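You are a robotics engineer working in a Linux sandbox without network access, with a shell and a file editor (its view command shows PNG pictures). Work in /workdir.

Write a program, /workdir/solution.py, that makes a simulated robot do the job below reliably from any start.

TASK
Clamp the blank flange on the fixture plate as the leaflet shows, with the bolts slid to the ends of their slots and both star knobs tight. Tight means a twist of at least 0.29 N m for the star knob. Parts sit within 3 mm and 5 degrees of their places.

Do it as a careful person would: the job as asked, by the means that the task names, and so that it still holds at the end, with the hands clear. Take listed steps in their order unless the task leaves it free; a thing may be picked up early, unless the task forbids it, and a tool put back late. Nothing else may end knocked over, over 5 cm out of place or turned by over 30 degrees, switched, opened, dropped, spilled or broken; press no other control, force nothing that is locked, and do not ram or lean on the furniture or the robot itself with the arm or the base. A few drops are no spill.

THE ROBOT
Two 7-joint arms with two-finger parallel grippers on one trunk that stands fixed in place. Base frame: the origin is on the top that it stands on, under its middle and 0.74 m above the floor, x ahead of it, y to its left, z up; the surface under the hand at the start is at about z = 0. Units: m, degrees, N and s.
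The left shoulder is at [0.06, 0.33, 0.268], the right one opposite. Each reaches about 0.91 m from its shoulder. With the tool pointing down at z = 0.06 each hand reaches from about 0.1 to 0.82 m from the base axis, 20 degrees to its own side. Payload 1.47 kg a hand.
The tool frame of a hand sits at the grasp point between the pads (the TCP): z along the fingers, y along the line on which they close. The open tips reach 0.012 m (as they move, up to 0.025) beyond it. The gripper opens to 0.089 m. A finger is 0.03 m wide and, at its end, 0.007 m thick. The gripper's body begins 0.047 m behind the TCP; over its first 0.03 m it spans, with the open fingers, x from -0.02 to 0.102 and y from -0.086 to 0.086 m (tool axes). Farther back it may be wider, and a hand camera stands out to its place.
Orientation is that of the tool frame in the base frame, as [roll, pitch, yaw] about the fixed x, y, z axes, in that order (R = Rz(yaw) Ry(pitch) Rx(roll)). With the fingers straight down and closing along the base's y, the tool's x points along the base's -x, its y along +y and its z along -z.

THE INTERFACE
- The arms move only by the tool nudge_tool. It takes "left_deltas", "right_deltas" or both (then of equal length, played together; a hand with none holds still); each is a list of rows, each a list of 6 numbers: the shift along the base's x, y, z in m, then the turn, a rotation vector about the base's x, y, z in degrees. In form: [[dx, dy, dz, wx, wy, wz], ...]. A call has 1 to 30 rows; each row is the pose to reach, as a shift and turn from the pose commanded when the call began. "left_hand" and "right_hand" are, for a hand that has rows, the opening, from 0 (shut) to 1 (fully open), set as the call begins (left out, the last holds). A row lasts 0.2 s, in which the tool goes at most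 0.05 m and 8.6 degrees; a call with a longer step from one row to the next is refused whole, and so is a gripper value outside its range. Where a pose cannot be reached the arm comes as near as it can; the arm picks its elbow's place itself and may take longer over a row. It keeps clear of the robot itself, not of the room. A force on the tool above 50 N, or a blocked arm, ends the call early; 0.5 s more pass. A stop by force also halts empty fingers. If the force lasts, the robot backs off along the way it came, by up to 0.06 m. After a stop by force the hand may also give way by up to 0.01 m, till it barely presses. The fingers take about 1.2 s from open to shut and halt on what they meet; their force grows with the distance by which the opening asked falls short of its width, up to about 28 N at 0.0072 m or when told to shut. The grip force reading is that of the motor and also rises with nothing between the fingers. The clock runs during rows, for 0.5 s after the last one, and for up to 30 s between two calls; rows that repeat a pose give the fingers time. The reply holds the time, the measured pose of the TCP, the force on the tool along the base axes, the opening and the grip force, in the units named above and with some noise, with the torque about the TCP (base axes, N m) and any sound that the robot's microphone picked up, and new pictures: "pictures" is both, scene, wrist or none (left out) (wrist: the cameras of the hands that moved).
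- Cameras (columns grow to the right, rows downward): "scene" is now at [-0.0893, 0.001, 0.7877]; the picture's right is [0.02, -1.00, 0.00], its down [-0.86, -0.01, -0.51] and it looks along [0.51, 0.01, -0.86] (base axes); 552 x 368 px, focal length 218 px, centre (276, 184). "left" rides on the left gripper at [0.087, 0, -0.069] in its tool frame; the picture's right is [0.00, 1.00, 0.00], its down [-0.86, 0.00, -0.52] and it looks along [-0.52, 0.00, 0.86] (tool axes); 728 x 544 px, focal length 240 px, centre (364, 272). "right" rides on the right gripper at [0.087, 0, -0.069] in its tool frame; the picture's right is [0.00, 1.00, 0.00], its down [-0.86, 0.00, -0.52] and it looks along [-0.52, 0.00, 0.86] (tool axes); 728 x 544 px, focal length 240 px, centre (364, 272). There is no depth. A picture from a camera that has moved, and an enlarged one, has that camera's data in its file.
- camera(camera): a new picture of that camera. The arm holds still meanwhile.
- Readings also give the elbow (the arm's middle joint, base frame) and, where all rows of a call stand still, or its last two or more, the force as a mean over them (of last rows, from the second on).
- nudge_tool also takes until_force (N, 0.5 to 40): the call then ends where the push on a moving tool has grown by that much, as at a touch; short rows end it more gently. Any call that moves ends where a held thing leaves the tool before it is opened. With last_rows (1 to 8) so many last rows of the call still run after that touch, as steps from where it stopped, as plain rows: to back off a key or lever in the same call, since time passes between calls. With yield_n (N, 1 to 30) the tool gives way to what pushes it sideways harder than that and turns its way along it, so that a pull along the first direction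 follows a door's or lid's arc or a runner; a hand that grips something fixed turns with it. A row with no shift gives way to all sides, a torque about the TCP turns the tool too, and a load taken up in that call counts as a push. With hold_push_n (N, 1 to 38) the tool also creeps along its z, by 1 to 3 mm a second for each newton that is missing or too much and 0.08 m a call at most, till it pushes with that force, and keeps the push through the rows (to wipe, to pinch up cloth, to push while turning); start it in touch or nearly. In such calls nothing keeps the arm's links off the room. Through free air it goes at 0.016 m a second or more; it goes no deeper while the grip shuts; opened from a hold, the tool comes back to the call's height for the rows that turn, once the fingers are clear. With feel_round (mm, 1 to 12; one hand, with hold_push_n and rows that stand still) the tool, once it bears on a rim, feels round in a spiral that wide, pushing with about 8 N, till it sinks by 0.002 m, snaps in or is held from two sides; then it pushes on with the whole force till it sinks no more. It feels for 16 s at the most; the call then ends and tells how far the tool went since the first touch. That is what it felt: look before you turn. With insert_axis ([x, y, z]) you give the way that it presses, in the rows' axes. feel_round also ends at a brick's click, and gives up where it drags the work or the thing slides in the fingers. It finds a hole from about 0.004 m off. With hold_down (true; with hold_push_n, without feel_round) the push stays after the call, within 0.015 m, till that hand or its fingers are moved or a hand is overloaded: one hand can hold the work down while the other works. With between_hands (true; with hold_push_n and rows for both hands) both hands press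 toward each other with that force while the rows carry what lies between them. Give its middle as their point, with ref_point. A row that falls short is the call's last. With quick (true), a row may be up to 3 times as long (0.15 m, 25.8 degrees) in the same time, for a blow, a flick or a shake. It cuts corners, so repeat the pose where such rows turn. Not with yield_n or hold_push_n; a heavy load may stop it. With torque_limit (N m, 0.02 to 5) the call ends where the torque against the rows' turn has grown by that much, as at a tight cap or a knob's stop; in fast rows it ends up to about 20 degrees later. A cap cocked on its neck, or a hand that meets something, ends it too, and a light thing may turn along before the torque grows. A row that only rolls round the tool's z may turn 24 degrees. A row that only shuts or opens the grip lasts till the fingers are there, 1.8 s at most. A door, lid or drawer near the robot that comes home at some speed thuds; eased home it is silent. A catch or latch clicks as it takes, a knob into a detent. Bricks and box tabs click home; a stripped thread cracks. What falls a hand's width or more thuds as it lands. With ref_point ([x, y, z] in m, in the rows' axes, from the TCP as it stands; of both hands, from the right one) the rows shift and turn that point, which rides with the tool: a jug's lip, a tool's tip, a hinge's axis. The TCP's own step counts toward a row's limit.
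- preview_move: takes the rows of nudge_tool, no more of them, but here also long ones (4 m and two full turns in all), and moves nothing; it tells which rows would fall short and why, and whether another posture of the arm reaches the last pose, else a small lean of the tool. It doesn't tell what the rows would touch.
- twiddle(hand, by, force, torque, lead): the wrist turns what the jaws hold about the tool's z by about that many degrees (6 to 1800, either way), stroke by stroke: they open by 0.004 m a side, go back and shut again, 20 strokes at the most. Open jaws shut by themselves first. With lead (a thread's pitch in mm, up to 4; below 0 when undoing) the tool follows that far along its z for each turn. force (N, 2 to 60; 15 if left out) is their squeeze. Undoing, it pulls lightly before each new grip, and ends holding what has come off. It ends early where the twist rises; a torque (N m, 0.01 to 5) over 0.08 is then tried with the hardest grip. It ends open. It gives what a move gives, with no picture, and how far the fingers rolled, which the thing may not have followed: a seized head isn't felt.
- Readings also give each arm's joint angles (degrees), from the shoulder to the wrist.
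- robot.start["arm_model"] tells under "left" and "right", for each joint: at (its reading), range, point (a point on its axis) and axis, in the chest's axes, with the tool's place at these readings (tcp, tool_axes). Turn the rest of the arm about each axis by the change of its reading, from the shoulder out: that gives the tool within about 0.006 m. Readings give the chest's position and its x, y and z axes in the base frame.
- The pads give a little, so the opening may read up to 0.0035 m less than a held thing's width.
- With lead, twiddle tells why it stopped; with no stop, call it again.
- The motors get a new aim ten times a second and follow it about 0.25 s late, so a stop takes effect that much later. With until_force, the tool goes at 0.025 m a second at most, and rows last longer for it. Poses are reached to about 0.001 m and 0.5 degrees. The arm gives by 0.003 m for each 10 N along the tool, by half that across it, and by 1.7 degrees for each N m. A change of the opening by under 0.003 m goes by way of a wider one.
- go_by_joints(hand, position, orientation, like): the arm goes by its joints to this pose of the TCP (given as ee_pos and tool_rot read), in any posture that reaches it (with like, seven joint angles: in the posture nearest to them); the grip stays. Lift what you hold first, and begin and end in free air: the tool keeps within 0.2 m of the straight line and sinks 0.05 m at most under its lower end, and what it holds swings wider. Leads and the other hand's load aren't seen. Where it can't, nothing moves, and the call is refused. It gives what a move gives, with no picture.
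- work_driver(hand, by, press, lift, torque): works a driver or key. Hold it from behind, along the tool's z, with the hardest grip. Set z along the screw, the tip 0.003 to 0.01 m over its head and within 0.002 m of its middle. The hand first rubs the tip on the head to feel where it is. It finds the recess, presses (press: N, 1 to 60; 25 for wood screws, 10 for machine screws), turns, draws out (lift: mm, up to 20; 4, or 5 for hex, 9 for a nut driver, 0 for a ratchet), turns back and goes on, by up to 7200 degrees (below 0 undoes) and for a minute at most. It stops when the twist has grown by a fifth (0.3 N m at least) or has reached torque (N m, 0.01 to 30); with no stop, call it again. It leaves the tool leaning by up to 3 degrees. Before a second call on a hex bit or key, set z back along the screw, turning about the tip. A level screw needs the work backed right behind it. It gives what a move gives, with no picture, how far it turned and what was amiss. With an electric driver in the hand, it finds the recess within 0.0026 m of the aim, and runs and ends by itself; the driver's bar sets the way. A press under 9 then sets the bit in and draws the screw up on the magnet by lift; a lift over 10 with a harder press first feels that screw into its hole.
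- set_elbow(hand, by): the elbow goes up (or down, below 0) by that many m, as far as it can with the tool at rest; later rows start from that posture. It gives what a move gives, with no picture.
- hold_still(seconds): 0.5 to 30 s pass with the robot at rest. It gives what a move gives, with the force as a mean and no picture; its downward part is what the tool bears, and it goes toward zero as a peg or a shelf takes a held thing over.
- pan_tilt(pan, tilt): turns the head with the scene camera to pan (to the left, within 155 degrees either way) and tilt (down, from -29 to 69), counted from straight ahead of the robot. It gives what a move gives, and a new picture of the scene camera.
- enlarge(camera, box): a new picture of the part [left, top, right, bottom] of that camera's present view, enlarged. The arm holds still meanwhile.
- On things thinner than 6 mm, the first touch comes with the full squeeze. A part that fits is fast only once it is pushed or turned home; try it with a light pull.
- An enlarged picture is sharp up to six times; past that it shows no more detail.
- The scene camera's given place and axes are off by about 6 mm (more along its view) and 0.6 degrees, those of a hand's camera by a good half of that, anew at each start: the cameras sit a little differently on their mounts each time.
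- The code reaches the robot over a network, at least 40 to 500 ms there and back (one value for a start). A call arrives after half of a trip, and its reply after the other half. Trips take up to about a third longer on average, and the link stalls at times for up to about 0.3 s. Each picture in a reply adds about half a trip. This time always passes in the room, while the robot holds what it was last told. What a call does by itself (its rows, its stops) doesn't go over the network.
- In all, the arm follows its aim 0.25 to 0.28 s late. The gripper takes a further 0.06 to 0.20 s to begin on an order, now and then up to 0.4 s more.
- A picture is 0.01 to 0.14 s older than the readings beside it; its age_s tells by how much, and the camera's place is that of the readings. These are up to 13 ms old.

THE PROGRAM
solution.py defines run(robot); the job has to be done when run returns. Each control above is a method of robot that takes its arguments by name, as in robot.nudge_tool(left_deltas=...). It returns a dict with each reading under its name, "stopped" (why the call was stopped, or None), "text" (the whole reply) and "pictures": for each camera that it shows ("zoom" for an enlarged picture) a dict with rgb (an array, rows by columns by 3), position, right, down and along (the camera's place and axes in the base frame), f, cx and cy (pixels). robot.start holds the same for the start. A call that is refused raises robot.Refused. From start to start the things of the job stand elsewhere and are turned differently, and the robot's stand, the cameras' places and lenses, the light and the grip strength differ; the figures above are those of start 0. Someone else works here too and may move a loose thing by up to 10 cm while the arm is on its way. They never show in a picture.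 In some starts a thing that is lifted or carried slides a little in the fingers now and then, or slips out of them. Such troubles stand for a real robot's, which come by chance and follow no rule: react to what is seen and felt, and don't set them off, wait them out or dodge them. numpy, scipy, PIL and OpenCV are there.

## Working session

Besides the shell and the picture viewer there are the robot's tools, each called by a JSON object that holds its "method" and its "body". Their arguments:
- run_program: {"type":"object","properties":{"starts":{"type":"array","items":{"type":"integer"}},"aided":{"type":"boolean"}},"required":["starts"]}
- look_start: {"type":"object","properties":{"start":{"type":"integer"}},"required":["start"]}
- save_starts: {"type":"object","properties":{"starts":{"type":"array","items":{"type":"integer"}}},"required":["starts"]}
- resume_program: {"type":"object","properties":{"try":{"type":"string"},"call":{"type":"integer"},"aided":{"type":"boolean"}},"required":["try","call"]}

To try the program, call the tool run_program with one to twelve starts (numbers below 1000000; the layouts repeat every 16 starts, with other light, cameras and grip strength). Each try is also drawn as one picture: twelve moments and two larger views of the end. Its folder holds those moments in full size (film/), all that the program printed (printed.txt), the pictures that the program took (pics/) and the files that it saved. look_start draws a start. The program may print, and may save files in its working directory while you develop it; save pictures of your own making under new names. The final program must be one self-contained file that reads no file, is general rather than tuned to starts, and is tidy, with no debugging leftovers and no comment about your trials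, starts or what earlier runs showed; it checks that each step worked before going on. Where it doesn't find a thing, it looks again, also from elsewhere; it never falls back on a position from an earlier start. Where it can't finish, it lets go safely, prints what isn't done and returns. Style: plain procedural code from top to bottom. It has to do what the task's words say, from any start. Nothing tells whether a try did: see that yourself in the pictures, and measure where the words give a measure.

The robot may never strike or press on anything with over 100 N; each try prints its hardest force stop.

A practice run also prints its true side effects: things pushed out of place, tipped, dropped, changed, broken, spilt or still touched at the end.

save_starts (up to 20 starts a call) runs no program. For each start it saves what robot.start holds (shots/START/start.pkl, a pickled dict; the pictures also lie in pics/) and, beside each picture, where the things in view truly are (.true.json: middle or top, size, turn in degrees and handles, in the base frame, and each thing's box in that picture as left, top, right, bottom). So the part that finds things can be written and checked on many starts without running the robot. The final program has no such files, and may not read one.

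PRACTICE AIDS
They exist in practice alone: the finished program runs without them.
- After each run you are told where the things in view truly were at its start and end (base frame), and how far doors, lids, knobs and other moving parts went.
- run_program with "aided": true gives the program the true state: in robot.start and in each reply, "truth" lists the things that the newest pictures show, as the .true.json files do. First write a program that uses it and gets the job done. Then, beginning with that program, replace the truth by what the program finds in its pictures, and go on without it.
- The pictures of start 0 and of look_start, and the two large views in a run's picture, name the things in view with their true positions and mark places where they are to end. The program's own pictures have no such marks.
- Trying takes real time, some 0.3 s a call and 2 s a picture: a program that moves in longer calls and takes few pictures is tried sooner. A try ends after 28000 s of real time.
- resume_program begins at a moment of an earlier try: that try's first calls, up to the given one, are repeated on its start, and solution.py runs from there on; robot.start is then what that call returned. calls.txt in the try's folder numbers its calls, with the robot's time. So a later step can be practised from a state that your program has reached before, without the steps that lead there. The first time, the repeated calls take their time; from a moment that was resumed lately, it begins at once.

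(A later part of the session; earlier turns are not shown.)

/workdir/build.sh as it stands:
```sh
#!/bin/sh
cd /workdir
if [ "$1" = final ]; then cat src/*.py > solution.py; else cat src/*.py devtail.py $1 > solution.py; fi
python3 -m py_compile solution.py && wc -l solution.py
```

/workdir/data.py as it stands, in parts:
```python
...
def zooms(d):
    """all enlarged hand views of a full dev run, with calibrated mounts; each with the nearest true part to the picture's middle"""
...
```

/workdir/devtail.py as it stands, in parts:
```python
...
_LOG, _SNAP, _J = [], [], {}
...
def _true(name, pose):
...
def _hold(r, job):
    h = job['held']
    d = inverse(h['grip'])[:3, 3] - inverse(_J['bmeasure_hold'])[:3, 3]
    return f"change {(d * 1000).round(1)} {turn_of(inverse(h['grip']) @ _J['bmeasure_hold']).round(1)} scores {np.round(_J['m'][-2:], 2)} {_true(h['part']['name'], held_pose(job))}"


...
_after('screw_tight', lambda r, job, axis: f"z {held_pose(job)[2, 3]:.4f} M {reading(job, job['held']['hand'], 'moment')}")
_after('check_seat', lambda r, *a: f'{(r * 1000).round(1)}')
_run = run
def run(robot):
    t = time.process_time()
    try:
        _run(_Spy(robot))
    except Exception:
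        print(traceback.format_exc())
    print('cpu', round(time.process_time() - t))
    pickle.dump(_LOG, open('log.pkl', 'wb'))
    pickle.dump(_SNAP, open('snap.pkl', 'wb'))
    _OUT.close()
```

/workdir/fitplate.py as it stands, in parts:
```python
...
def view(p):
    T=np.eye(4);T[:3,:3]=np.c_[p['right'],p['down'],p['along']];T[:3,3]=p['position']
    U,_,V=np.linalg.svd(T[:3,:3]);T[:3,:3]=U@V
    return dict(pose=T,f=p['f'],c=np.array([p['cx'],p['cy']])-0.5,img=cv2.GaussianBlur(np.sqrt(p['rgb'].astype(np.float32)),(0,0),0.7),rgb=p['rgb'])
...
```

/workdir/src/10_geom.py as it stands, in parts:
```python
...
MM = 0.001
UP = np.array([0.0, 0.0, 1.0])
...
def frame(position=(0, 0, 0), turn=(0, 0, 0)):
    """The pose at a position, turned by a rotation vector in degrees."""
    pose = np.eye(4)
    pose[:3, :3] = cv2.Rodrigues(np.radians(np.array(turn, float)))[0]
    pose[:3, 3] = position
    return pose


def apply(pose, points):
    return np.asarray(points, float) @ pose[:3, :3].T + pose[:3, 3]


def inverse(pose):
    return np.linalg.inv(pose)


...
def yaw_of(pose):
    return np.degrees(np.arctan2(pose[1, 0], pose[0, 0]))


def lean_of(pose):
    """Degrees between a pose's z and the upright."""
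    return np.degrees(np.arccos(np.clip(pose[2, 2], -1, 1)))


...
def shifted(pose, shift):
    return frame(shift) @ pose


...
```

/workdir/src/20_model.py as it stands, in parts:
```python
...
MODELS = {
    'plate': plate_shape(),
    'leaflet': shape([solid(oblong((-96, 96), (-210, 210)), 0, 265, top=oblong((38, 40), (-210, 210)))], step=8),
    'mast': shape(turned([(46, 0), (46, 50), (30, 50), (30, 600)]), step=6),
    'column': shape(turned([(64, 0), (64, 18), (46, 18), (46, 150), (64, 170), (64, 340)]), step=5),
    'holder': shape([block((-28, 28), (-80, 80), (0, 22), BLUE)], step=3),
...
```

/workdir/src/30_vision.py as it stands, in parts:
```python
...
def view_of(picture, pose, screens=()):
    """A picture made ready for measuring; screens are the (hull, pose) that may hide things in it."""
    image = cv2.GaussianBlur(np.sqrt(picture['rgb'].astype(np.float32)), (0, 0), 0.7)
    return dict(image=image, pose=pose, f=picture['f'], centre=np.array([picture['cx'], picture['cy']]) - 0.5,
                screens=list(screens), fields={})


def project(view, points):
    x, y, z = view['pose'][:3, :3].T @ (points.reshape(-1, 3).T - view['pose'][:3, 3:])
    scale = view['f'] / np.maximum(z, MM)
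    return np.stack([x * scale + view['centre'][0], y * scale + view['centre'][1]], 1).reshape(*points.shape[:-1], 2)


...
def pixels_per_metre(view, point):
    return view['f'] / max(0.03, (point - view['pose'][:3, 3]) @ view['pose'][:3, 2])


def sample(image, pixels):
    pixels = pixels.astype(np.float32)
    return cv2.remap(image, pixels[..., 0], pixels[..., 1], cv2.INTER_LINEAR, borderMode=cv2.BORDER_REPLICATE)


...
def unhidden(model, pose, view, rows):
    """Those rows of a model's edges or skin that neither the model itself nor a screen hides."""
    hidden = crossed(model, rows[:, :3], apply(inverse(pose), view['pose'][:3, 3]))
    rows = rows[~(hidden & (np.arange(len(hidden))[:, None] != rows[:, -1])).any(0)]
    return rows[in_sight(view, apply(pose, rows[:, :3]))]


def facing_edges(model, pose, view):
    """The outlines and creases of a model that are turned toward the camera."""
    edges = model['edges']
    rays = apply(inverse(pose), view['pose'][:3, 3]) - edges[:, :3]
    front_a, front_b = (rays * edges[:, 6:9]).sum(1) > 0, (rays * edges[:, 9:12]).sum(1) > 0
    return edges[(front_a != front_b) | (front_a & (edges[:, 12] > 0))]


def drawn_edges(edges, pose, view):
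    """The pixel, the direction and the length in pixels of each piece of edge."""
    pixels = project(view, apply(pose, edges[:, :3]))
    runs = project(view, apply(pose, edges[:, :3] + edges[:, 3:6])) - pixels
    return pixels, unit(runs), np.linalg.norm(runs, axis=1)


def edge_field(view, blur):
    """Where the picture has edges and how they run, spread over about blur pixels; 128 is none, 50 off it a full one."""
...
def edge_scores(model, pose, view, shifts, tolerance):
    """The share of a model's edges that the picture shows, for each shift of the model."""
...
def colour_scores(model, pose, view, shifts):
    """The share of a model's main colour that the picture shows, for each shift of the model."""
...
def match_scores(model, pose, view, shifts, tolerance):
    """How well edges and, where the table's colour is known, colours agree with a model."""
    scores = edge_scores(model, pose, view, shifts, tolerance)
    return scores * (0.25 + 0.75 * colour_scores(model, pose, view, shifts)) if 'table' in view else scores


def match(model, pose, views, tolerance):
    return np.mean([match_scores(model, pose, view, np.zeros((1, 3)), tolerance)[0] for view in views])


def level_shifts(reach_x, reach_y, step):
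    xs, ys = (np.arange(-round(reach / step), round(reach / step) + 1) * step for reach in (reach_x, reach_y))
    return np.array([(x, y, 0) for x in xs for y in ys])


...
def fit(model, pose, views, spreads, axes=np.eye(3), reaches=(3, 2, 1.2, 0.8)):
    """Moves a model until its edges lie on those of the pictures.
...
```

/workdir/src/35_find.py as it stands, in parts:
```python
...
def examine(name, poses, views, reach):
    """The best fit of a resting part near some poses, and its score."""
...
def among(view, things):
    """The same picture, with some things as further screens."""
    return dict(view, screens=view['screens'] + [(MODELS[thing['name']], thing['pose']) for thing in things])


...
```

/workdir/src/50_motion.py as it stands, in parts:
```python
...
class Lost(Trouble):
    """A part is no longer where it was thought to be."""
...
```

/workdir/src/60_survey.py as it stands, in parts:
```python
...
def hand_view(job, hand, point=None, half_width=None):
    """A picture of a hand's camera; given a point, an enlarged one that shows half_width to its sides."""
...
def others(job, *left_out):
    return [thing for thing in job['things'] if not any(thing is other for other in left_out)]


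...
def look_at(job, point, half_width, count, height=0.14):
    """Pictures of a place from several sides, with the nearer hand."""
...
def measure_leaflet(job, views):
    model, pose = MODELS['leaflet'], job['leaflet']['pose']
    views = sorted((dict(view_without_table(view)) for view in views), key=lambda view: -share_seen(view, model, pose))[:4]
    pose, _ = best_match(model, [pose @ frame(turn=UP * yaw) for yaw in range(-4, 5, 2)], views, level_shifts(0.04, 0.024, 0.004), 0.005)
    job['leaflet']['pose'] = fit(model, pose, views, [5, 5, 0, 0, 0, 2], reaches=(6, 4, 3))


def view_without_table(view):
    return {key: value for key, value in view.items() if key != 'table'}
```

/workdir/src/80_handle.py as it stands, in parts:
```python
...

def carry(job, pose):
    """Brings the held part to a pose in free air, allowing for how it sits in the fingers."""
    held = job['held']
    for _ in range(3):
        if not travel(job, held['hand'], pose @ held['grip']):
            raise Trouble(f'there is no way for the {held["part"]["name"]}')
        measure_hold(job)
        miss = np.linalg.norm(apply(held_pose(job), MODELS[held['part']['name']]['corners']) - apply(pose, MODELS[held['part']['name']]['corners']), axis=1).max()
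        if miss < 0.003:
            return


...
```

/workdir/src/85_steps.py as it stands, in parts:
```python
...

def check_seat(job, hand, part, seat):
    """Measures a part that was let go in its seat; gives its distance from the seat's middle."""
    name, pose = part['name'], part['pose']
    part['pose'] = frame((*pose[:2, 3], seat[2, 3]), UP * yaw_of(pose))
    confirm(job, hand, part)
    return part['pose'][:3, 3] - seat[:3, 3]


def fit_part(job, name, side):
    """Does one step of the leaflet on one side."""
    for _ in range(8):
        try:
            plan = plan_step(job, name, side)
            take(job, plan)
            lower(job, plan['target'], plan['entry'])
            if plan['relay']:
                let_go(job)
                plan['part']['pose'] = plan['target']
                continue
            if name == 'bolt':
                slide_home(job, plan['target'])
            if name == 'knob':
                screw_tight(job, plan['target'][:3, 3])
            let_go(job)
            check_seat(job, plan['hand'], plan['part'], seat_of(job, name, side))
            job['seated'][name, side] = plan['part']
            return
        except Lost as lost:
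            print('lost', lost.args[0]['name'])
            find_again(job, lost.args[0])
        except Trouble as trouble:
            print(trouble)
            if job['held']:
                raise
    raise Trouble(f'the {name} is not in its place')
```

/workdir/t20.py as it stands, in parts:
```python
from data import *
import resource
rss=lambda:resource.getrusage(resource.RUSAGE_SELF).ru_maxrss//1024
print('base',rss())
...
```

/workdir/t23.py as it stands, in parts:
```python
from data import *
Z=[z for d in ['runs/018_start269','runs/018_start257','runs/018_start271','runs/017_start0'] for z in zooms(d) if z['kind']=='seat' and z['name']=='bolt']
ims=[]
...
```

View /workdir/pics/m.png

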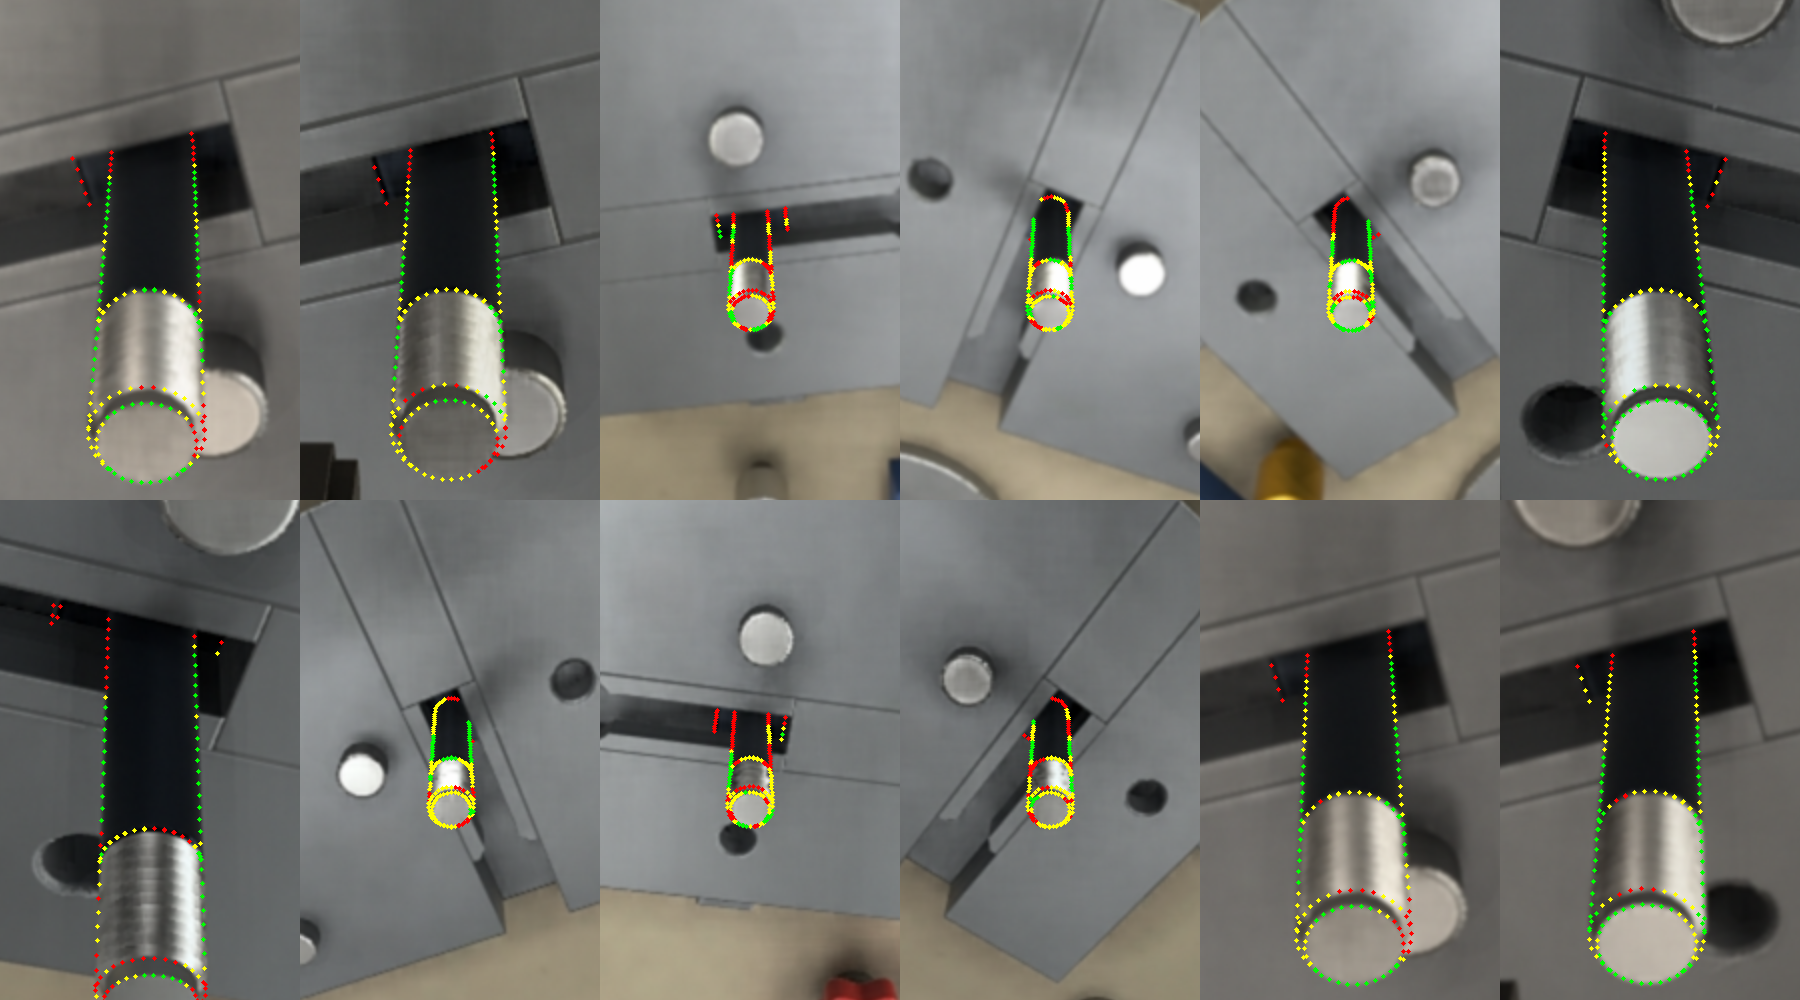

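```bash
cd /workdir && cat > t24.py <<'E'
from data import *
import sys
runs=sys.argv[1:] or ['runs/018_start269','runs/018_start257','runs/018_start271','runs/017_start0']
Z=[z for d in runs for z in zooms(d) if z['kind']=='held' and z['tilt']<=1]
def level_scores(model, pose, view, shifts, tolerance):
    edges = unhidden(model, pose, view, facing_edges(model, pose, view))
    if len(edges) < 10: return np.zeros(len(shifts))
    edges = edges[::1 + len(edges) // 250]
    _, runs, lengths = drawn_edges(edges, pose, view)
    lengths=lengths*(W0+runs[:,0]**2)
    field = edge_field(view, tolerance * pixels_per_metre(view, apply(pose, model['middle'])))
    found = (sample(field, project(view, apply(pose, edges[:, :3]) + shifts[:, None])) - 128.0) / 50
    agreement = found[..., 0] * (runs[:, 1] ** 2 - runs[:, 0] ** 2) - found[..., 1] * 2 * runs[:, 0] * runs[:, 1]
    return np.minimum(agreement, 1) @ lengths / lengths.sum()
def hold(model,pose,view,tool):
    pinch = tool @ frame(UP * 0.015)
    angles=np.arange(-15,16,3)
    swivels = [pinch @ frame(turn=(0, angle, 0)) @ inverse(pinch) @ pose for angle in angles]
    g=level_shifts(0.008, 0.012, 0.0005);slides = g @ tool[:3, [0, 2, 1]].T
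    S=np.array([level_scores(model,p,view,slides,TOL) for p in swivels])-PX*abs(g[:,0])/MM-PZ*abs(g[:,1])/MM-PA*abs(angles)[:,None]
    i,j=np.unravel_index(S.argmax(),S.shape);best=shifted(swivels[i],slides[j])
    return fit(model,best,[view],[0.3,0.3,0.3,0,0.5,1],tool[:3,:3],reaches=(1.2,0.8))
data=[]
for z in Z:
    v=view_without_table(among(z['load'](),z['things']));m=MODELS[z['name']];p=fit(m,z['pose'],[v],[0.5,0.5,0.5,0,0.2,1],z['tool'][:3,:3]);data.append((z,v,m,p))
cases=[(0,0,0),(0,3,0),(0,7,0),(3,0,0),(-3,0,0),(0,0,6),(0,0,-6),(0,4,8)]
for W0,TOL,PX,PZ,PA in [(9,0.0006,0.02,0.008,0.006),(0.2,0.0006,0.02,0.008,0.006),(0.2,0.0006,0.04,0.012,0.01),(0.2,0.001,0.04,0.012,0.01)]:
    print('==',W0,TOL,PX,PZ,PA)
    for dx,dz,a in cases:
        E=[]
        for z,v,m,p in data:
            tool=z['tool'];pinch=tool@frame(UP*0.015)
            believed=inverse(pinch@frame((dx*MM,0,dz*MM),(0,a,0))@inverse(pinch))@p
            q=hold(m,believed,v,tool)
            E.append(np.r_[np.linalg.norm((q-p)[:2,3])/MM,(q-p)[2,3]/MM,lean_of(q)])
        E=abs(np.array(E));print((dx,dz,a),'xy',' '.join('%.0f'%e for e in E[:,0]),'| z',' '.join('%.0f'%e for e in E[:,1]),'| a',' '.join('%.0f'%e for e in E[:,2]))
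print([z['name'][:2] for z in Z])
E
time python3 t24.py
```

```text
== 9 0.0006 0.02 0.008 0.006
(0, 0, 0) xy 0 0 0 0 0 0 0 0 1 0 0 0 0 0 0 0 0 0 1 0 0 | z 0 0 0 0 0 0 0 0 0 0 0 0 0 0 0 0 0 1 2 0 1 | a 0 0 0 0 0 0 0 0 3 0 0 0 0 0 0 0 0 0 0 0 0
(0, 3, 0) xy 0 4 0 0 0 0 0 1 1 0 0 0 0 0 0 0 0 0 1 0 0 | z 0 4 0 0 0 0 0 3 0 0 0 0 0 0 0 0 0 1 2 0 1 | a 0 3 0 0 0 0 0 0 3 0 0 0 0 0 0 0 0 0 0 0 0
(0, 7, 0) xy 0 4 0 0 0 0 1 0 0 0 0 0 0 0 0 0 0 0 1 0 0 | z 0 4 0 0 0 0 0 0 0 0 0 0 0 0 0 0 0 1 2 0 1 | a 0 3 0 0 0 0 3 0 0 0 0 0 0 0 0 0 0 0 0 0 0
(3, 0, 0) xy 0 1 0 1 0 1 0 0 2 2 1 0 0 0 0 0 1 2 2 0 2 | z 1 1 1 1 1 1 1 1 2 1 1 0 0 0 0 0 0 2 3 0 2 | a 3 3 0 0 0 3 3 3 0 0 0 0 0 0 0 0 0 0 0 0 0
(-3, 0, 0) xy 0 2 0 0 0 2 0 2 0 0 0 0 0 0 1 0 1 0 1 1 0 | z 0 2 0 0 0 2 0 3 0 0 0 0 0 0 1 0 0 1 2 0 1 | a 0 0 0 0 0 0 0 0 0 0 0 0 0 0 0 0 0 0 0 0 0
(0, 0, 6) xy 0 0 0 0 0 0 0 0 1 0 0 0 0 0 0 0 0 0 1 0 0 | z 0 0 0 0 0 0 0 0 0 0 0 0 0 0 0 0 0 1 2 0 1 | a 0 0 0 0 0 0 0 0 3 0 0 0 0 0 0 0 0 0 0 0 0
(0, 0, -6) xy 0 2 0 0 0 2 1 0 1 0 0 0 0 0 0 0 0 0 1 0 1 | z 0 1 0 0 0 1 0 0 0 0 0 0 0 0 0 0 0 1 2 0 1 | a 0 3 0 0 0 3 3 0 3 0 0 0 0 0 0 0 0 0 0 0 3
(0, 4, 8) xy 0 2 0 1 0 2 1 0 1 1 1 0 0 1 0 0 1 0 0 1 0 | z 1 2 1 1 0 1 2 1 0 0 1 0 0 0 0 0 0 1 1 0 0 | a 1 1 2 1 1 1 1 1 2 2 2 0 2 1 2 2 1 1 1 1 1
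== 0.2 0.0006 0.02 0.008 0.006
(0, 0, 0) xy 0 5 0 1 0 0 0 0 1 0 0 0 0 0 0 0 0 1 1 0 0 | z 0 4 0 1 0 0 0 0 0 0 0 0 0 0 0 0 0 2 2 0 1 | a 0 3 0 0 0 0 0 0 3 0 0 0 0 0 0 0 0 0 0 0 0
(0, 3, 0) xy 0 4 0 1 0 2 0 2 1 0 0 0 0 0 0 0 0 1 1 0 1 | z 0 4 0 1 0 2 0 3 1 0 0 0 0 0 0 0 0 2 2 0 1 | a 0 3 0 0 0 0 0 0 0 0 0 0 0 0 0 0 0 0 0 0 0
(0, 7, 0) xy 0 8 0 1 0 5 0 0 1 0 1 0 0 0 0 0 0 0 1 0 0 | z 0 7 0 1 0 4 1 0 0 0 0 0 0 0 0 0 0 1 2 0 1 | a 0 6 0 0 0 3 3 0 0 0 0 0 0 0 0 0 0 0 0 0 0
(3, 0, 0) xy 0 2 0 2 0 1 0 0 2 2 1 0 0 0 0 0 1 1 2 1 2 | z 0 1 1 5 1 1 1 1 2 1 1 0 0 0 0 0 0 2 3 0 2 | a 0 3 0 2 0 3 3 3 0 0 0 0 0 0 0 0 0 0 0 0 0
(-3, 0, 0) xy 0 4 0 1 0 2 0 2 1 0 0 0 0 0 1 0 1 1 1 1 0 | z 0 5 0 1 0 2 0 4 1 0 0 0 0 0 1 0 0 2 2 0 1 | a 0 0 0 0 0 0 0 0 0 0 0 0 0 0 0 0 0 0 0 0 0
(0, 0, 6) xy 0 5 0 1 0 0 0 0 1 0 0 0 0 0 0 0 0 1 1 0 0 | z 0 4 0 1 0 0 0 0 0 0 0 0 0 0 0 0 0 2 2 0 1 | a 0 3 0 0 0 0 0 0 3 0 0 0 0 0 0 0 0 0 0 0 0
(0, 0, -6) xy 0 8 0 1 0 2 0 0 1 0 0 0 0 0 0 0 0 1 1 0 1 | z 0 7 0 1 0 1 1 0 0 0 0 0 0 0 0 0 0 2 2 0 1 | a 0 6 0 0 0 3 3 0 3 0 0 0 0 0 0 0 0 0 0 0 3
(0, 4, 8) xy 0 5 1 1 0 2 1 1 1 1 1 0 1 1 0 0 0 0 0 1 0 | z 1 4 2 2 1 2 2 1 0 0 1 0 0 1 0 0 0 1 1 0 0 | a 1 4 1 1 1 1 4 1 2 2 2 0 2 1 2 2 1 1 1 1 1
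== 0.2 0.0006 0.04 0.012 0.01
(0, 0, 0) xy 0 5 0 0 0 0 0 0 1 0 0 0 0 0 0 0 0 0 0 0 0 | z 0 4 0 0 0 0 0 0 0 0 0 0 0 0 0 0 0 1 1 0 0 | a 0 3 0 0 0 0 0 0 3 0 0 0 0 0 0 0 0 0 0 0 0
(0, 3, 0) xy 0 4 0 0 0 5 0 1 0 0 0 0 0 0 0 0 0 0 0 0 0 | z 0 4 0 0 0 4 0 3 0 0 0 0 0 0 0 0 0 1 1 0 1 | a 0 3 0 0 0 3 0 0 0 0 0 0 0 0 0 0 0 0 0 0 0
(0, 7, 0) xy 0 8 0 0 0 5 0 0 0 0 0 0 0 0 0 0 0 0 0 0 0 | z 0 7 0 0 0 4 0 0 0 0 0 0 0 0 0 0 0 1 1 0 0 | a 0 6 0 0 0 3 0 0 0 0 0 0 0 0 0 0 0 0 0 0 0
(3, 0, 0) xy 0 1 1 0 0 1 0 0 3 3 1 0 0 0 4 1 1 2 2 1 2 | z 1 1 1 3 1 1 1 1 3 1 1 0 0 0 3 1 0 2 3 0 2 | a 3 3 0 3 0 3 3 3 0 0 0 0 0 0 3 0 0 0 0 0 0
(-3, 0, 0) xy 0 5 0 0 0 3 1 3 0 0 0 0 0 0 2 1 1 0 0 2 0 | z 0 5 0 0 0 3 0 5 0 0 0 0 0 0 2 1 0 1 1 0 0 | a 0 0 0 0 0 0 0 0 0 0 0 0 0 0 0 0 0 0 0 0 0
(0, 0, 6) xy 0 5 0 0 0 0 0 0 1 0 0 0 0 0 0 0 0 0 0 0 0 | z 0 4 0 0 0 0 0 0 0 0 0 0 0 0 0 0 0 1 1 0 0 | a 0 3 0 0 0 0 0 0 3 0 0 0 0 0 0 0 0 0 0 0 0
(0, 0, -6) xy 0 8 0 0 0 5 6 0 1 0 0 0 0 0 0 0 0 0 1 0 1 | z 0 7 0 0 0 4 1 0 0 0 0 0 0 0 0 0 0 1 0 0 1 | a 0 6 0 0 0 3 6 0 3 0 0 0 0 0 0 0 0 0 3 0 3
(0, 4, 8) xy 0 2 4 1 0 2 1 5 1 1 1 0 0 1 0 0 0 0 0 0 0 | z 0 2 1 1 0 2 2 1 0 0 1 0 0 1 0 0 0 1 1 0 0 | a 1 1 5 1 1 1 1 5 2 2 2 0 2 1 2 2 1 1 1 1 1
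== 0.2 0.001 0.04 0.012 0.01
(0, 0, 0) xy 0 4 0 0 0 0 0 1 0 0 0 0 0 0 0 0 0 0 0 0 0 | z 0 4 0 0 0 0 0 2 0 0 0 0 0 0 0 0 0 1 0 0 0 | a 0 3 0 0 0 0 0 0 0 0 0 0 0 0 0 0 0 0 0 0 0
(0, 3, 0) xy 0 4 0 0 0 2 3 0 0 0 0 0 0 0 0 0 0 0 0 0 0 | z 0 4 0 0 0 2 2 2 0 0 0 0 0 0 0 0 0 1 0 0 0 | a 0 3 0 0 0 0 3 0 0 0 0 0 0 0 0 0 0 0 0 0 0
(0, 7, 0) xy 0 8 0 0 0 3 2 0 0 0 0 0 0 0 0 0 0 0 0 0 0 | z 0 8 0 0 0 3 2 0 0 0 0 0 0 0 0 0 0 1 0 0 0 | a 0 6 0 0 0 0 3 0 0 0 0 0 0 0 0 0 0 0 0 0 0
(3, 0, 0) xy 0 1 1 0 1 1 0 0 3 4 3 0 3 0 4 3 4 3 3 3 3 | z 1 1 2 3 1 1 1 1 3 2 3 0 3 0 3 3 1 3 3 1 2 | a 3 3 0 3 0 3 3 3 0 0 0 0 3 0 3 0 0 0 0 0 0
(-3, 0, 0) xy 3 5 1 1 3 4 3 3 3 4 0 0 0 0 3 2 3 1 0 4 0 | z 4 5 1 1 3 4 3 5 2 2 1 0 0 0 2 2 1 0 0 1 0 | a 0 0 1 0 0 0 0 0 0 0 0 0 0 0 0 0 0 0 0 0 0
(0, 0, 6) xy 0 4 0 6 0 0 0 1 1 1 0 0 0 0 1 1 0 0 0 0 0 | z 0 4 0 1 0 0 0 2 0 0 0 0 0 0 0 0 0 1 0 0 0 | a 0 3 0 6 0 0 0 0 3 3 0 0 0 0 3 3 0 0 0 0 0
(0, 0, -6) xy 0 8 0 6 0 2 6 6 0 1 0 0 0 0 0 1 0 0 1 0 1 | z 0 7 0 1 0 1 1 1 0 0 0 0 0 0 0 0 0 1 0 0 1 | a 0 6 0 6 0 3 6 6 0 3 0 0 0 0 0 3 0 0 3 0 3
(0, 4, 8) xy 1 3 4 1 1 2 4 1 2 1 1 0 0 1 1 1 0 0 0 0 0 | z 1 4 2 0 0 1 7 1 1 0 1 0 0 1 0 0 0 1 1 1 0 | a 1 1 5 0 1 1 4 1 5 2 2 1 2 1 5 5 1 1 1 2 1
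['bo', 'bo', 'bo', 'bo', 'bo', 'bo', 'bo', 'bo', 'po', 'po', 'pl', 'fl', 'st', 'st', 'wa', 'wa', 'kn', 'kn', 'kn', 'kn', 'kn']
real	5m3.980s
user	9m19.039s
sys	0m21.239s
```

```bash
cd /workdir && python3 - <<'E'
def sub(p,*pairs):
    s=open(p).read()
    for a,b in pairs:
        assert s.count(a)==1,(p,a,s.count(a))
        s=s.replace(a,b)
    open(p,'w').write(s)
def between(p,a,b,new):
    s=open(p).read();i=s.index(a);j=s.index(b,i) if b else len(s)
    open(p,'w').write(s[:i]+new+s[j:])
open('ed.py','w').write('''def sub(p,*pairs):
    p='/workdir/'+p;s=open(p).read()
    for a,b in pairs:
        assert s.count(a)==1,(p,a,s.count(a))
        s=s.replace(a,b)
    open(p,'w').write(s)
def between(p,a,b,new):
    p='/workdir/'+p;s=open(p).read();i=s.index(a);j=s.index(b,i) if b else len(s)
    open(p,'w').write(s[:i]+new+s[j:])
''')
sub('src/30_vision.py',("return scores * (0.25 + 0.75 * colour_scores(model, pose, view, shifts)) if 'table' in view else scores","return scores if view['table'] is None else scores * (0.25 + 0.75 * colour_scores(model, pose, view, shifts))"),
("screens=list(screens), fields={})","screens=list(screens), fields={}, table=None)"))
sub('src/60_survey.py',("sorted((dict(view_without_table(view)) for view in views), key","sorted((dict(view, table=None) for view in views), key"))
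between('src/60_survey.py','\n\ndef view_without_table',None,'')
between('src/80_handle.py',"    pinch = tool @ frame(UP * 0.015)","\n\ndef carry",'''    pinch, angles, steps = tool @ frame(UP * 0.015), np.arange(-18, 19, 3), level_shifts(0.008, 0.014, 0.0005)
    swivels = [pinch @ frame(turn=(0, angle, 0)) @ inverse(pinch) @ pose for angle in angles]
    slides = steps @ tool[:3, [0, 2, 1]].T
    doubts = abs(steps) @ [20, 8, 0] + 0.008 * abs(angles)[:, None]
    scores = np.array([edge_scores(model, swivel, view, slides, 0.0006) for swivel in swivels]) - doubts
    i, j = np.unravel_index(scores.argmax(), scores.shape)
    pose = fit(model, shifted(swivels[i], slides[j]), [view], [0.3, 0.3, 0.3, 0, 0.5, 1], tool[:3, :3], reaches=(1.2, 0.8))
    held['grip'] = inverse(pose) @ tool
''')
between('src/85_steps.py',"def check_seat","\n\ndef fit_part",'''def check_seat(job, hand, part, seat):
    """Measures a part that was let go in its seat; gives its distance from the seat's middle."""
    name, model = part['name'], MODELS[part['name']]
    pose = frame((*part['pose'][:2, 3], seat[2, 3]), UP * yaw_of(part['pose']))
    middle, half_width = apply(pose, model['middle']), model['radius'] + 0.025
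    for again in (False, True):
        views = look_at(job, middle, half_width, 2, middle[2] + 0.09) if again else [hand_view(job, hand, middle, half_width)]
        views = [dict(among(view, others(job, part)), table=None) for view in views]
        part['pose'], _ = examine(name, [pose], views, 0.008)
        if views and match(model, part['pose'], views, 0.0008) > 0.33:
            return part['pose'][:3, 3] - seat[:3, 3]
    raise Lost(part)
''')
sub('devtail.py',("scores {np.round(_J['m'][-2:], 2)} ",""),("lambda r, *a: f'{(r * 1000).round(1)}')","lambda r, job, hand, part, seat: f\"{(r * 1000).round(1)} score {_J['m'][-1]:.2f} {_true(part['name'], part['pose'])}\")"),
("    print('cpu', round(time.process_time() - t))","    import resource\n    print('cpu', round(time.process_time() - t), 'MB', resource.getrusage(resource.RUSAGE_SELF).ru_maxrss // 1024)"))
E
./build.sh
```

```text
1464 solution.py
```

{"method": "run_program", "body": {"starts": [257,259,260,261,263,270], "aided": true}}

```text
start 257: the program ran to its end; ended at 786 s after 514 calls; force stops 0; side effects: none; picture: runs/019_start257/film.png
truly, at the start (base frame, m): centring plug middle [0.209, 0.253, 0.023], turned -155.0 degrees; blank flange middle [0.092, 0.166, 0.016], turned -165.0 degrees; heel post middle [0.317, 0.424, 0.02], turned 14.0 degrees; slot bolt middle [0.159, -0.101, 0.039], turned 178.0 degrees; clamp strap middle [0.342, -0.191, 0.007], turned -143.0 degrees; thick washer middle [0.156, -0.019, 0.004], turned -170.0 degrees; heel post middle [0.302, 0.289, 0.02], turned 121.0 degrees; slot bolt middle [0.263, -0.157, 0.039], turned 85.0 degrees; clamp strap middle [0.092, 0.018, 0.007], turned -74.0 degrees; thick washer middle [0.179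, -0.198, 0.004], turned 176.0 degrees; star knob middle [0.245, -0.296, 0.015], turned -90.0 degrees; star knob middle [0.237, -0.458, 0.015], turned -48.0 degrees; leaflet middle [0.557, 0.11, 0.133], turned -86.0 degrees; pin holder middle [0.215, 0.37, 0.011], turned -90.0 degrees
truly, at the end (base frame, m): centring plug middle [0.29, 0.07, 0.043], turned -124.0 degrees; blank flange middle [0.29, 0.07, 0.06], turned -133.0 degrees; heel post middle [0.29, 0.198, 0.042], turned -45.0 degrees; clamp strap middle [0.29, 0.165, 0.061], turned 90.0 degrees; thick washer middle [0.29, 0.157, 0.072], turned -169.0 degrees; heel post middle [0.29, -0.058, 0.042], turned 70.0 degrees; clamp strap middle [0.29, -0.026, 0.061], turned -89.0 degrees; thick washer middle [0.29, -0.017, 0.072], turned -132.0 degrees; star knob middle [0.289, 0.157, 0.091], turned -156.0 degrees; star knob middle [0.29, -0.017, 0.091], turned 32.0 degrees
the left arm does not reach the knob
cpu 121 MB 372

start 259: the program ran to its end; ended at 469 s after 254 calls; force stops 0; side effects: none; picture: runs/019_start259/film.png
truly, at the start (base frame, m): centring plug middle [0.155, 0.232, 0.023], turned -92.0 degrees; blank flange middle [0.402, 0.215, 0.016], turned -177.0 degrees; heel post middle [0.333, 0.379, 0.02], turned -75.0 degrees; slot bolt middle [0.106, -0.088, 0.039], turned -41.0 degrees; clamp strap middle [0.377, -0.437, 0.007], turned 45.0 degrees; thick washer middle [0.153, -0.338, 0.004], turned 96.0 degrees; heel post middle [0.163, 0.084, 0.02], turned -61.0 degrees; slot bolt middle [0.34, -0.35, 0.039], turned 41.0 degrees; clamp strap middle [0.226, -0.34, 0.007], turned 95.0 degrees; thick washer middle [0.195, -0.199, 0.004], turned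 -44.0 degrees; star knob middle [0.345, -0.271, 0.015], turned -93.0 degrees; leaflet middle [0.544, -0.087, 0.133], turned -87.0 degrees; pin holder middle [0.265, 0.27, 0.011], turned -90.0 degrees
truly, at the end (base frame, m): centring plug middle [0.34, -0.03, 0.043], turned -96.0 degrees; blank flange middle [0.34, -0.03, 0.06], turned 151.0 degrees; heel post middle [0.34, 0.098, 0.042], turned -134.0 degrees; slot bolt middle [0.34, -0.117, 0.051], turned 1.0 degrees; clamp strap middle [0.34, 0.066, 0.061], turned 90.0 degrees; thick washer middle [0.153, -0.338, 0.004], turned 96.0 degrees; heel post middle [0.34, -0.158, 0.042], turned -61.0 degrees; slot bolt middle [0.34, 0.057, 0.051], turned 90.0 degrees; clamp strap middle [0.341, -0.125, 0.061], turned -90.0 degrees; thick washer middle [0.34, 0.056, 0.072], turned -44.0 degrees; star knob middle [0.151, -0.426, 0.015], turned 51.0 degrees; star knob middle [0.345, -0.271, 0.015], turned -93.0 degrees; leaflet middle [0.544, -0.087, 0.133], turned -87.0 degrees
the right arm does not reach the washer
the right arm does not reach the washer
the right arm does not reach the washer
there is no way to grip the washer
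there is no way to grip the washer
there is no way to grip the washer
there is no way to grip the washer
there is no way to grip the washer
Traceback (most recent call last):
  File "solution.py", line 1457, in run
    _run(_Spy(robot))
    ~~~~^^^^^^^^^^^^^
  File "solution.py", line 1345, in run
    fit_part(job, name, side)
    ~~~~~~~~^^^^^^^^^^^^^^^^^
  File "solution.py", line 1410, in g
    r = f(*a, **k)
  File "solution.py", line 1332, in fit_part
    raise Trouble(f'the {name} is not in its place')
<run_path>.Trouble: the washer is not in its place

cpu 144 MB 368

start 260: the program ran to its end; ended at 786 s after 460 calls; force stops 0; side effects: none; picture: runs/019_start260/film.png
truly, at the start (base frame, m): centring plug middle [0.163, 0.25, 0.023], turned 86.0 degrees; blank flange middle [0.561, 0.491, 0.016], turned -174.0 degrees; slot bolt middle [0.407, -0.108, 0.039], turned 110.0 degrees; clamp strap middle [0.18, 0.062, 0.007], turned -102.0 degrees; thick washer middle [0.388, -0.18, 0.004], turned 1.0 degrees; heel post middle [0.345, 0.413, 0.02], turned -29.0 degrees; slot bolt middle [0.422, -0.038, 0.039], turned -117.0 degrees; clamp strap middle [0.498, -0.098, 0.007], turned 5.0 degrees; thick washer middle [0.287, -0.233, 0.004], turned 75.0 degrees; star knob middle [0.15, -0.056, 0.015], turned -77.0 degrees; star knob middle [0.23, -0.079, 0.015], turned -42.0 degrees; leaflet middle [0.613, 0.164, 0.133], turned -92.0 degrees; pin holder middle [0.265, 0.47, 0.011], turned -90.0 degrees
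truly, at the end (base frame, m): centring plug middle [0.34, 0.17, 0.043], turned 147.0 degrees; blank flange middle [0.34, 0.17, 0.06], turned 156.0 degrees; heel post middle [0.34, 0.042, 0.042], turned -66.0 degrees; clamp strap middle [0.34, 0.265, 0.061], turned 89.0 degrees; heel post middle [0.34, 0.298, 0.042], turned 7.0 degrees; clamp strap middle [0.34, 0.074, 0.061], turned -90.0 degrees; thick washer middle [0.339, 0.083, 0.072], turned 44.0 degrees; star knob middle [0.339, 0.257, 0.091], turned -95.0 degrees; star knob middle [0.34, 0.083, 0.091], turned -100.0 degrees; pin holder middle [0.265, 0.47, 0.011], turned -90.0 degrees
lost post
the left arm does not reach the post
the left arm does not reach the post
lost washer
cpu 158 MB 373

start 261: the program ran to its end; ended at 196 s after 101 calls; force stops 0; side effects: fx post0 is still touched; picture: runs/019_start261/film.png
truly, at the start (base frame, m): centring plug middle [0.097, 0.226, 0.023], turned 45.0 degrees; blank flange middle [0.443, 0.401, 0.016], turned -21.0 degrees; heel post middle [0.328, 0.468, 0.02], turned -60.0 degrees; slot bolt middle [0.413, -0.141, 0.039], turned -79.0 degrees; clamp strap middle [0.273, -0.182, 0.007], turned -19.0 degrees; thick washer middle [0.081, -0.099, 0.004], turned 59.0 degrees; heel post middle [0.44, 0.122, 0.02], turned 4.0 degrees; slot bolt middle [0.189, 0.1, 0.039], turned -41.0 degrees; clamp strap middle [0.293, -0.421, 0.007], turned -122.0 degrees; thick washer middle [0.282, -0.325, 0.004], turned -81.0 degrees; star knob middle [0.495, -0.239, 0.015], turned 2.0 degrees; star knob middle [0.395, -0.301, 0.015], turned 90.0 degrees; leaflet middle [0.605, 0.078, 0.133], turned -91.0 degrees; pin holder middle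 [0.265, 0.37, 0.011], turned -90.0 degrees
truly, at the end (base frame, m): centring plug middle [0.097, 0.226, 0.023], turned 45.0 degrees; blank flange middle [0.443, 0.401, 0.016], turned -21.0 degrees; heel post middle [0.328, 0.468, 0.045], turned -60.0 degrees; slot bolt middle [0.34, 0.157, 0.051], turned 0.0 degrees; clamp strap middle [0.273, -0.182, 0.007], turned -19.0 degrees; thick washer middle [0.081, -0.099, 0.004], turned 59.0 degrees; heel post middle [0.44, 0.122, 0.02], turned 4.0 degrees; slot bolt middle [0.34, -0.017, 0.051], turned 0.0 degrees; clamp strap middle [0.293, -0.421, 0.007], turned -122.0 degrees; thick washer middle [0.282, -0.325, 0.004], turned -81.0 degrees; star knob middle [0.495, -0.239, 0.015], turned 2.0 degrees; star knob middle [0.395, -0.301, 0.015], turned 90.0 degrees; pin holder middle [0.265, 0.37, 0.011], turned -90.0 degrees
there is no way for the post
Traceback (most recent call last):
  File "solution.py", line 1457, in run
    _run(_Spy(robot))
    ~~~~^^^^^^^^^^^^^
  File "solution.py", line 1345, in run
    fit_part(job, name, side)
    ~~~~~~~~^^^^^^^^^^^^^^^^^
  File "solution.py", line 1410, in g
    r = f(*a, **k)
  File "solution.py", line 1312, in fit_part
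    lower(job, plan['target'], plan['entry'])
    ~~~~~^^^^^^^^^^^^^^^^^^^^^^^^^^^^^^^^^^^^
  File "solution.py", line 1410, in g
    r = f(*a, **k)
  File "solution.py", line 1143, in lower
    carry(job, shifted(target, UP * (entry + 0.008)))
    ~~~~~^^^^^^^^^^^^^^^^^^^^^^^^^^^^^^^^^^^^^^^^^^^^
  File "solution.py", line 1125, in carry
    raise Trouble(f'there is no way for the {held["part"]["name"]}')
<run_path>.Trouble: there is no way for the post

cpu 66 MB 364

start 263: the program ran to its end; ended at 934 s after 440 calls; force stops 0; side effects: none; picture: runs/019_start263/film.png
truly, at the start (base frame, m): centring plug middle [0.101, 0.089, 0.023], turned -61.0 degrees; blank flange middle [0.437, 0.15, 0.016], turned -115.0 degrees; heel post middle [0.09, -0.107, 0.02], turned -10.0 degrees; slot bolt middle [0.447, -0.176, 0.039], turned 168.0 degrees; clamp strap middle [0.276, -0.774, 0.007], turned 117.0 degrees; thick washer middle [0.243, -0.453, 0.004], turned -70.0 degrees; heel post middle [0.169, -0.134, 0.02], turned -10.0 degrees; slot bolt middle [0.187, -0.269, 0.039], turned -7.0 degrees; clamp strap middle [0.33, -0.517, 0.007], turned 67.0 degrees; thick washer middle [0.176, -0.612, 0.004], turned 178.0 degrees; star knob middle [0.107, -0.473, 0.015], turned 35.0 degrees; star knob middle [0.307, -0.657, 0.015], turned -15.0 degrees; leaflet middle [0.6, -0.331, 0.133], turned -97.0 degrees; pin holder middle [0.265, 0.07, 0.011], turned -90.0 degrees
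truly, at the end (base frame, m): centring plug middle [0.34, -0.23, 0.043], turned -118.0 degrees; blank flange middle [0.34, -0.23, 0.06], turned -145.0 degrees; heel post middle [0.34, -0.358, 0.042], turned -125.0 degrees; clamp strap middle [0.34, -0.134, 0.061], turned 90.0 degrees; thick washer middle [0.34, -0.317, 0.072], turned 54.0 degrees; slot bolt middle [0.34, -0.317, 0.052], turned -94.0 degrees; clamp strap middle [0.34, -0.325, 0.061], turned -89.0 degrees; star knob middle [0.34, -0.317, 0.091], turned 86.0 degrees; star knob middle [0.339, -0.143, 0.091], turned 28.0 degrees
lost post
cpu 124 MB 371

start 270: the program ran to its end; ended at 258 s after 83 calls; force stops 0; side effects: fx bolt0 is still touched; picture: runs/019_start270/film.png
truly, at the start (base frame, m): centring plug middle [0.174, 0.095, 0.023], turned -125.0 degrees; blank flange middle [0.508, 0.38, 0.016], turned -95.0 degrees; heel post middle [0.406, 0.475, 0.02], turned 162.0 degrees; slot bolt middle [0.41, -0.262, 0.039], turned -175.0 degrees; clamp strap middle [0.381, -0.175, 0.007], turned 43.0 degrees; thick washer middle [0.212, -0.061, 0.004], turned 172.0 degrees; heel post middle [0.495, 0.271, 0.02], turned 20.0 degrees; slot bolt middle [0.154, -0.315, 0.039], turned -70.0 degrees; clamp strap middle [0.126, -0.002, 0.007], turned 70.0 degrees; thick washer middle [0.231, -0.309, 0.004], turned -161.0 degrees; star knob middle [0.197, -0.137, 0.015], turned -109.0 degrees; star knob middle [0.507, -0.289, 0.015], turned 50.0 degrees; leaflet middle [0.6, 0.008, 0.133], turned -90.0 degrees; pin holder middle [0.265, 0.37, 0.011], turned -90.0 degrees
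truly, at the end (base frame, m): centring plug middle [0.174, 0.095, 0.023], turned -125.0 degrees; blank flange middle [0.508, 0.38, 0.016], turned -95.0 degrees; heel post middle [0.406, 0.475, 0.02], turned 162.0 degrees; slot bolt middle [0.265, 0.152, 0.085], turned -89.0 degrees; clamp strap middle [0.381, -0.175, 0.007], turned 43.0 degrees; thick washer middle [0.212, -0.061, 0.004], turned 172.0 degrees; heel post middle [0.495, 0.271, 0.02], turned 20.0 degrees; slot bolt middle [0.154, -0.315, 0.039], turned -70.0 degrees; clamp strap middle [0.126, -0.002, 0.007], turned 70.0 degrees; thick washer middle [0.231, -0.309, 0.004], turned -161.0 degrees; star knob middle [0.197, -0.137, 0.015], turned -109.0 degrees; star knob middle [0.507, -0.289, 0.015], turned 50.0 degrees; pin holder middle [0.265, 0.37, 0.011], turned -90.0 degrees; leaflet middle [0.6, 0.008, 0.133], turned -90.0 degrees
the bolt does not go into its place
Traceback (most recent call last):
  File "solution.py", line 1457, in run
    _run(_Spy(robot))
    ~~~~^^^^^^^^^^^^^
  File "solution.py", line 1345, in run
    fit_part(job, name, side)
    ~~~~~~~~^^^^^^^^^^^^^^^^^
  File "solution.py", line 1410, in g
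    r = f(*a, **k)
  File "solution.py", line 1312, in fit_part
    lower(job, plan['target'], plan['entry'])
    ~~~~~^^^^^^^^^^^^^^^^^^^^^^^^^^^^^^^^^^^^
  File "solution.py", line 1410, in g
    r = f(*a, **k)
  File "solution.py", line 1153, in lower
    raise Trouble(f'the {job["held"]["part"]["name"]} does not go into its place')
<run_path>.Trouble: the bolt does not go into its place

cpu 66 MB 366
```

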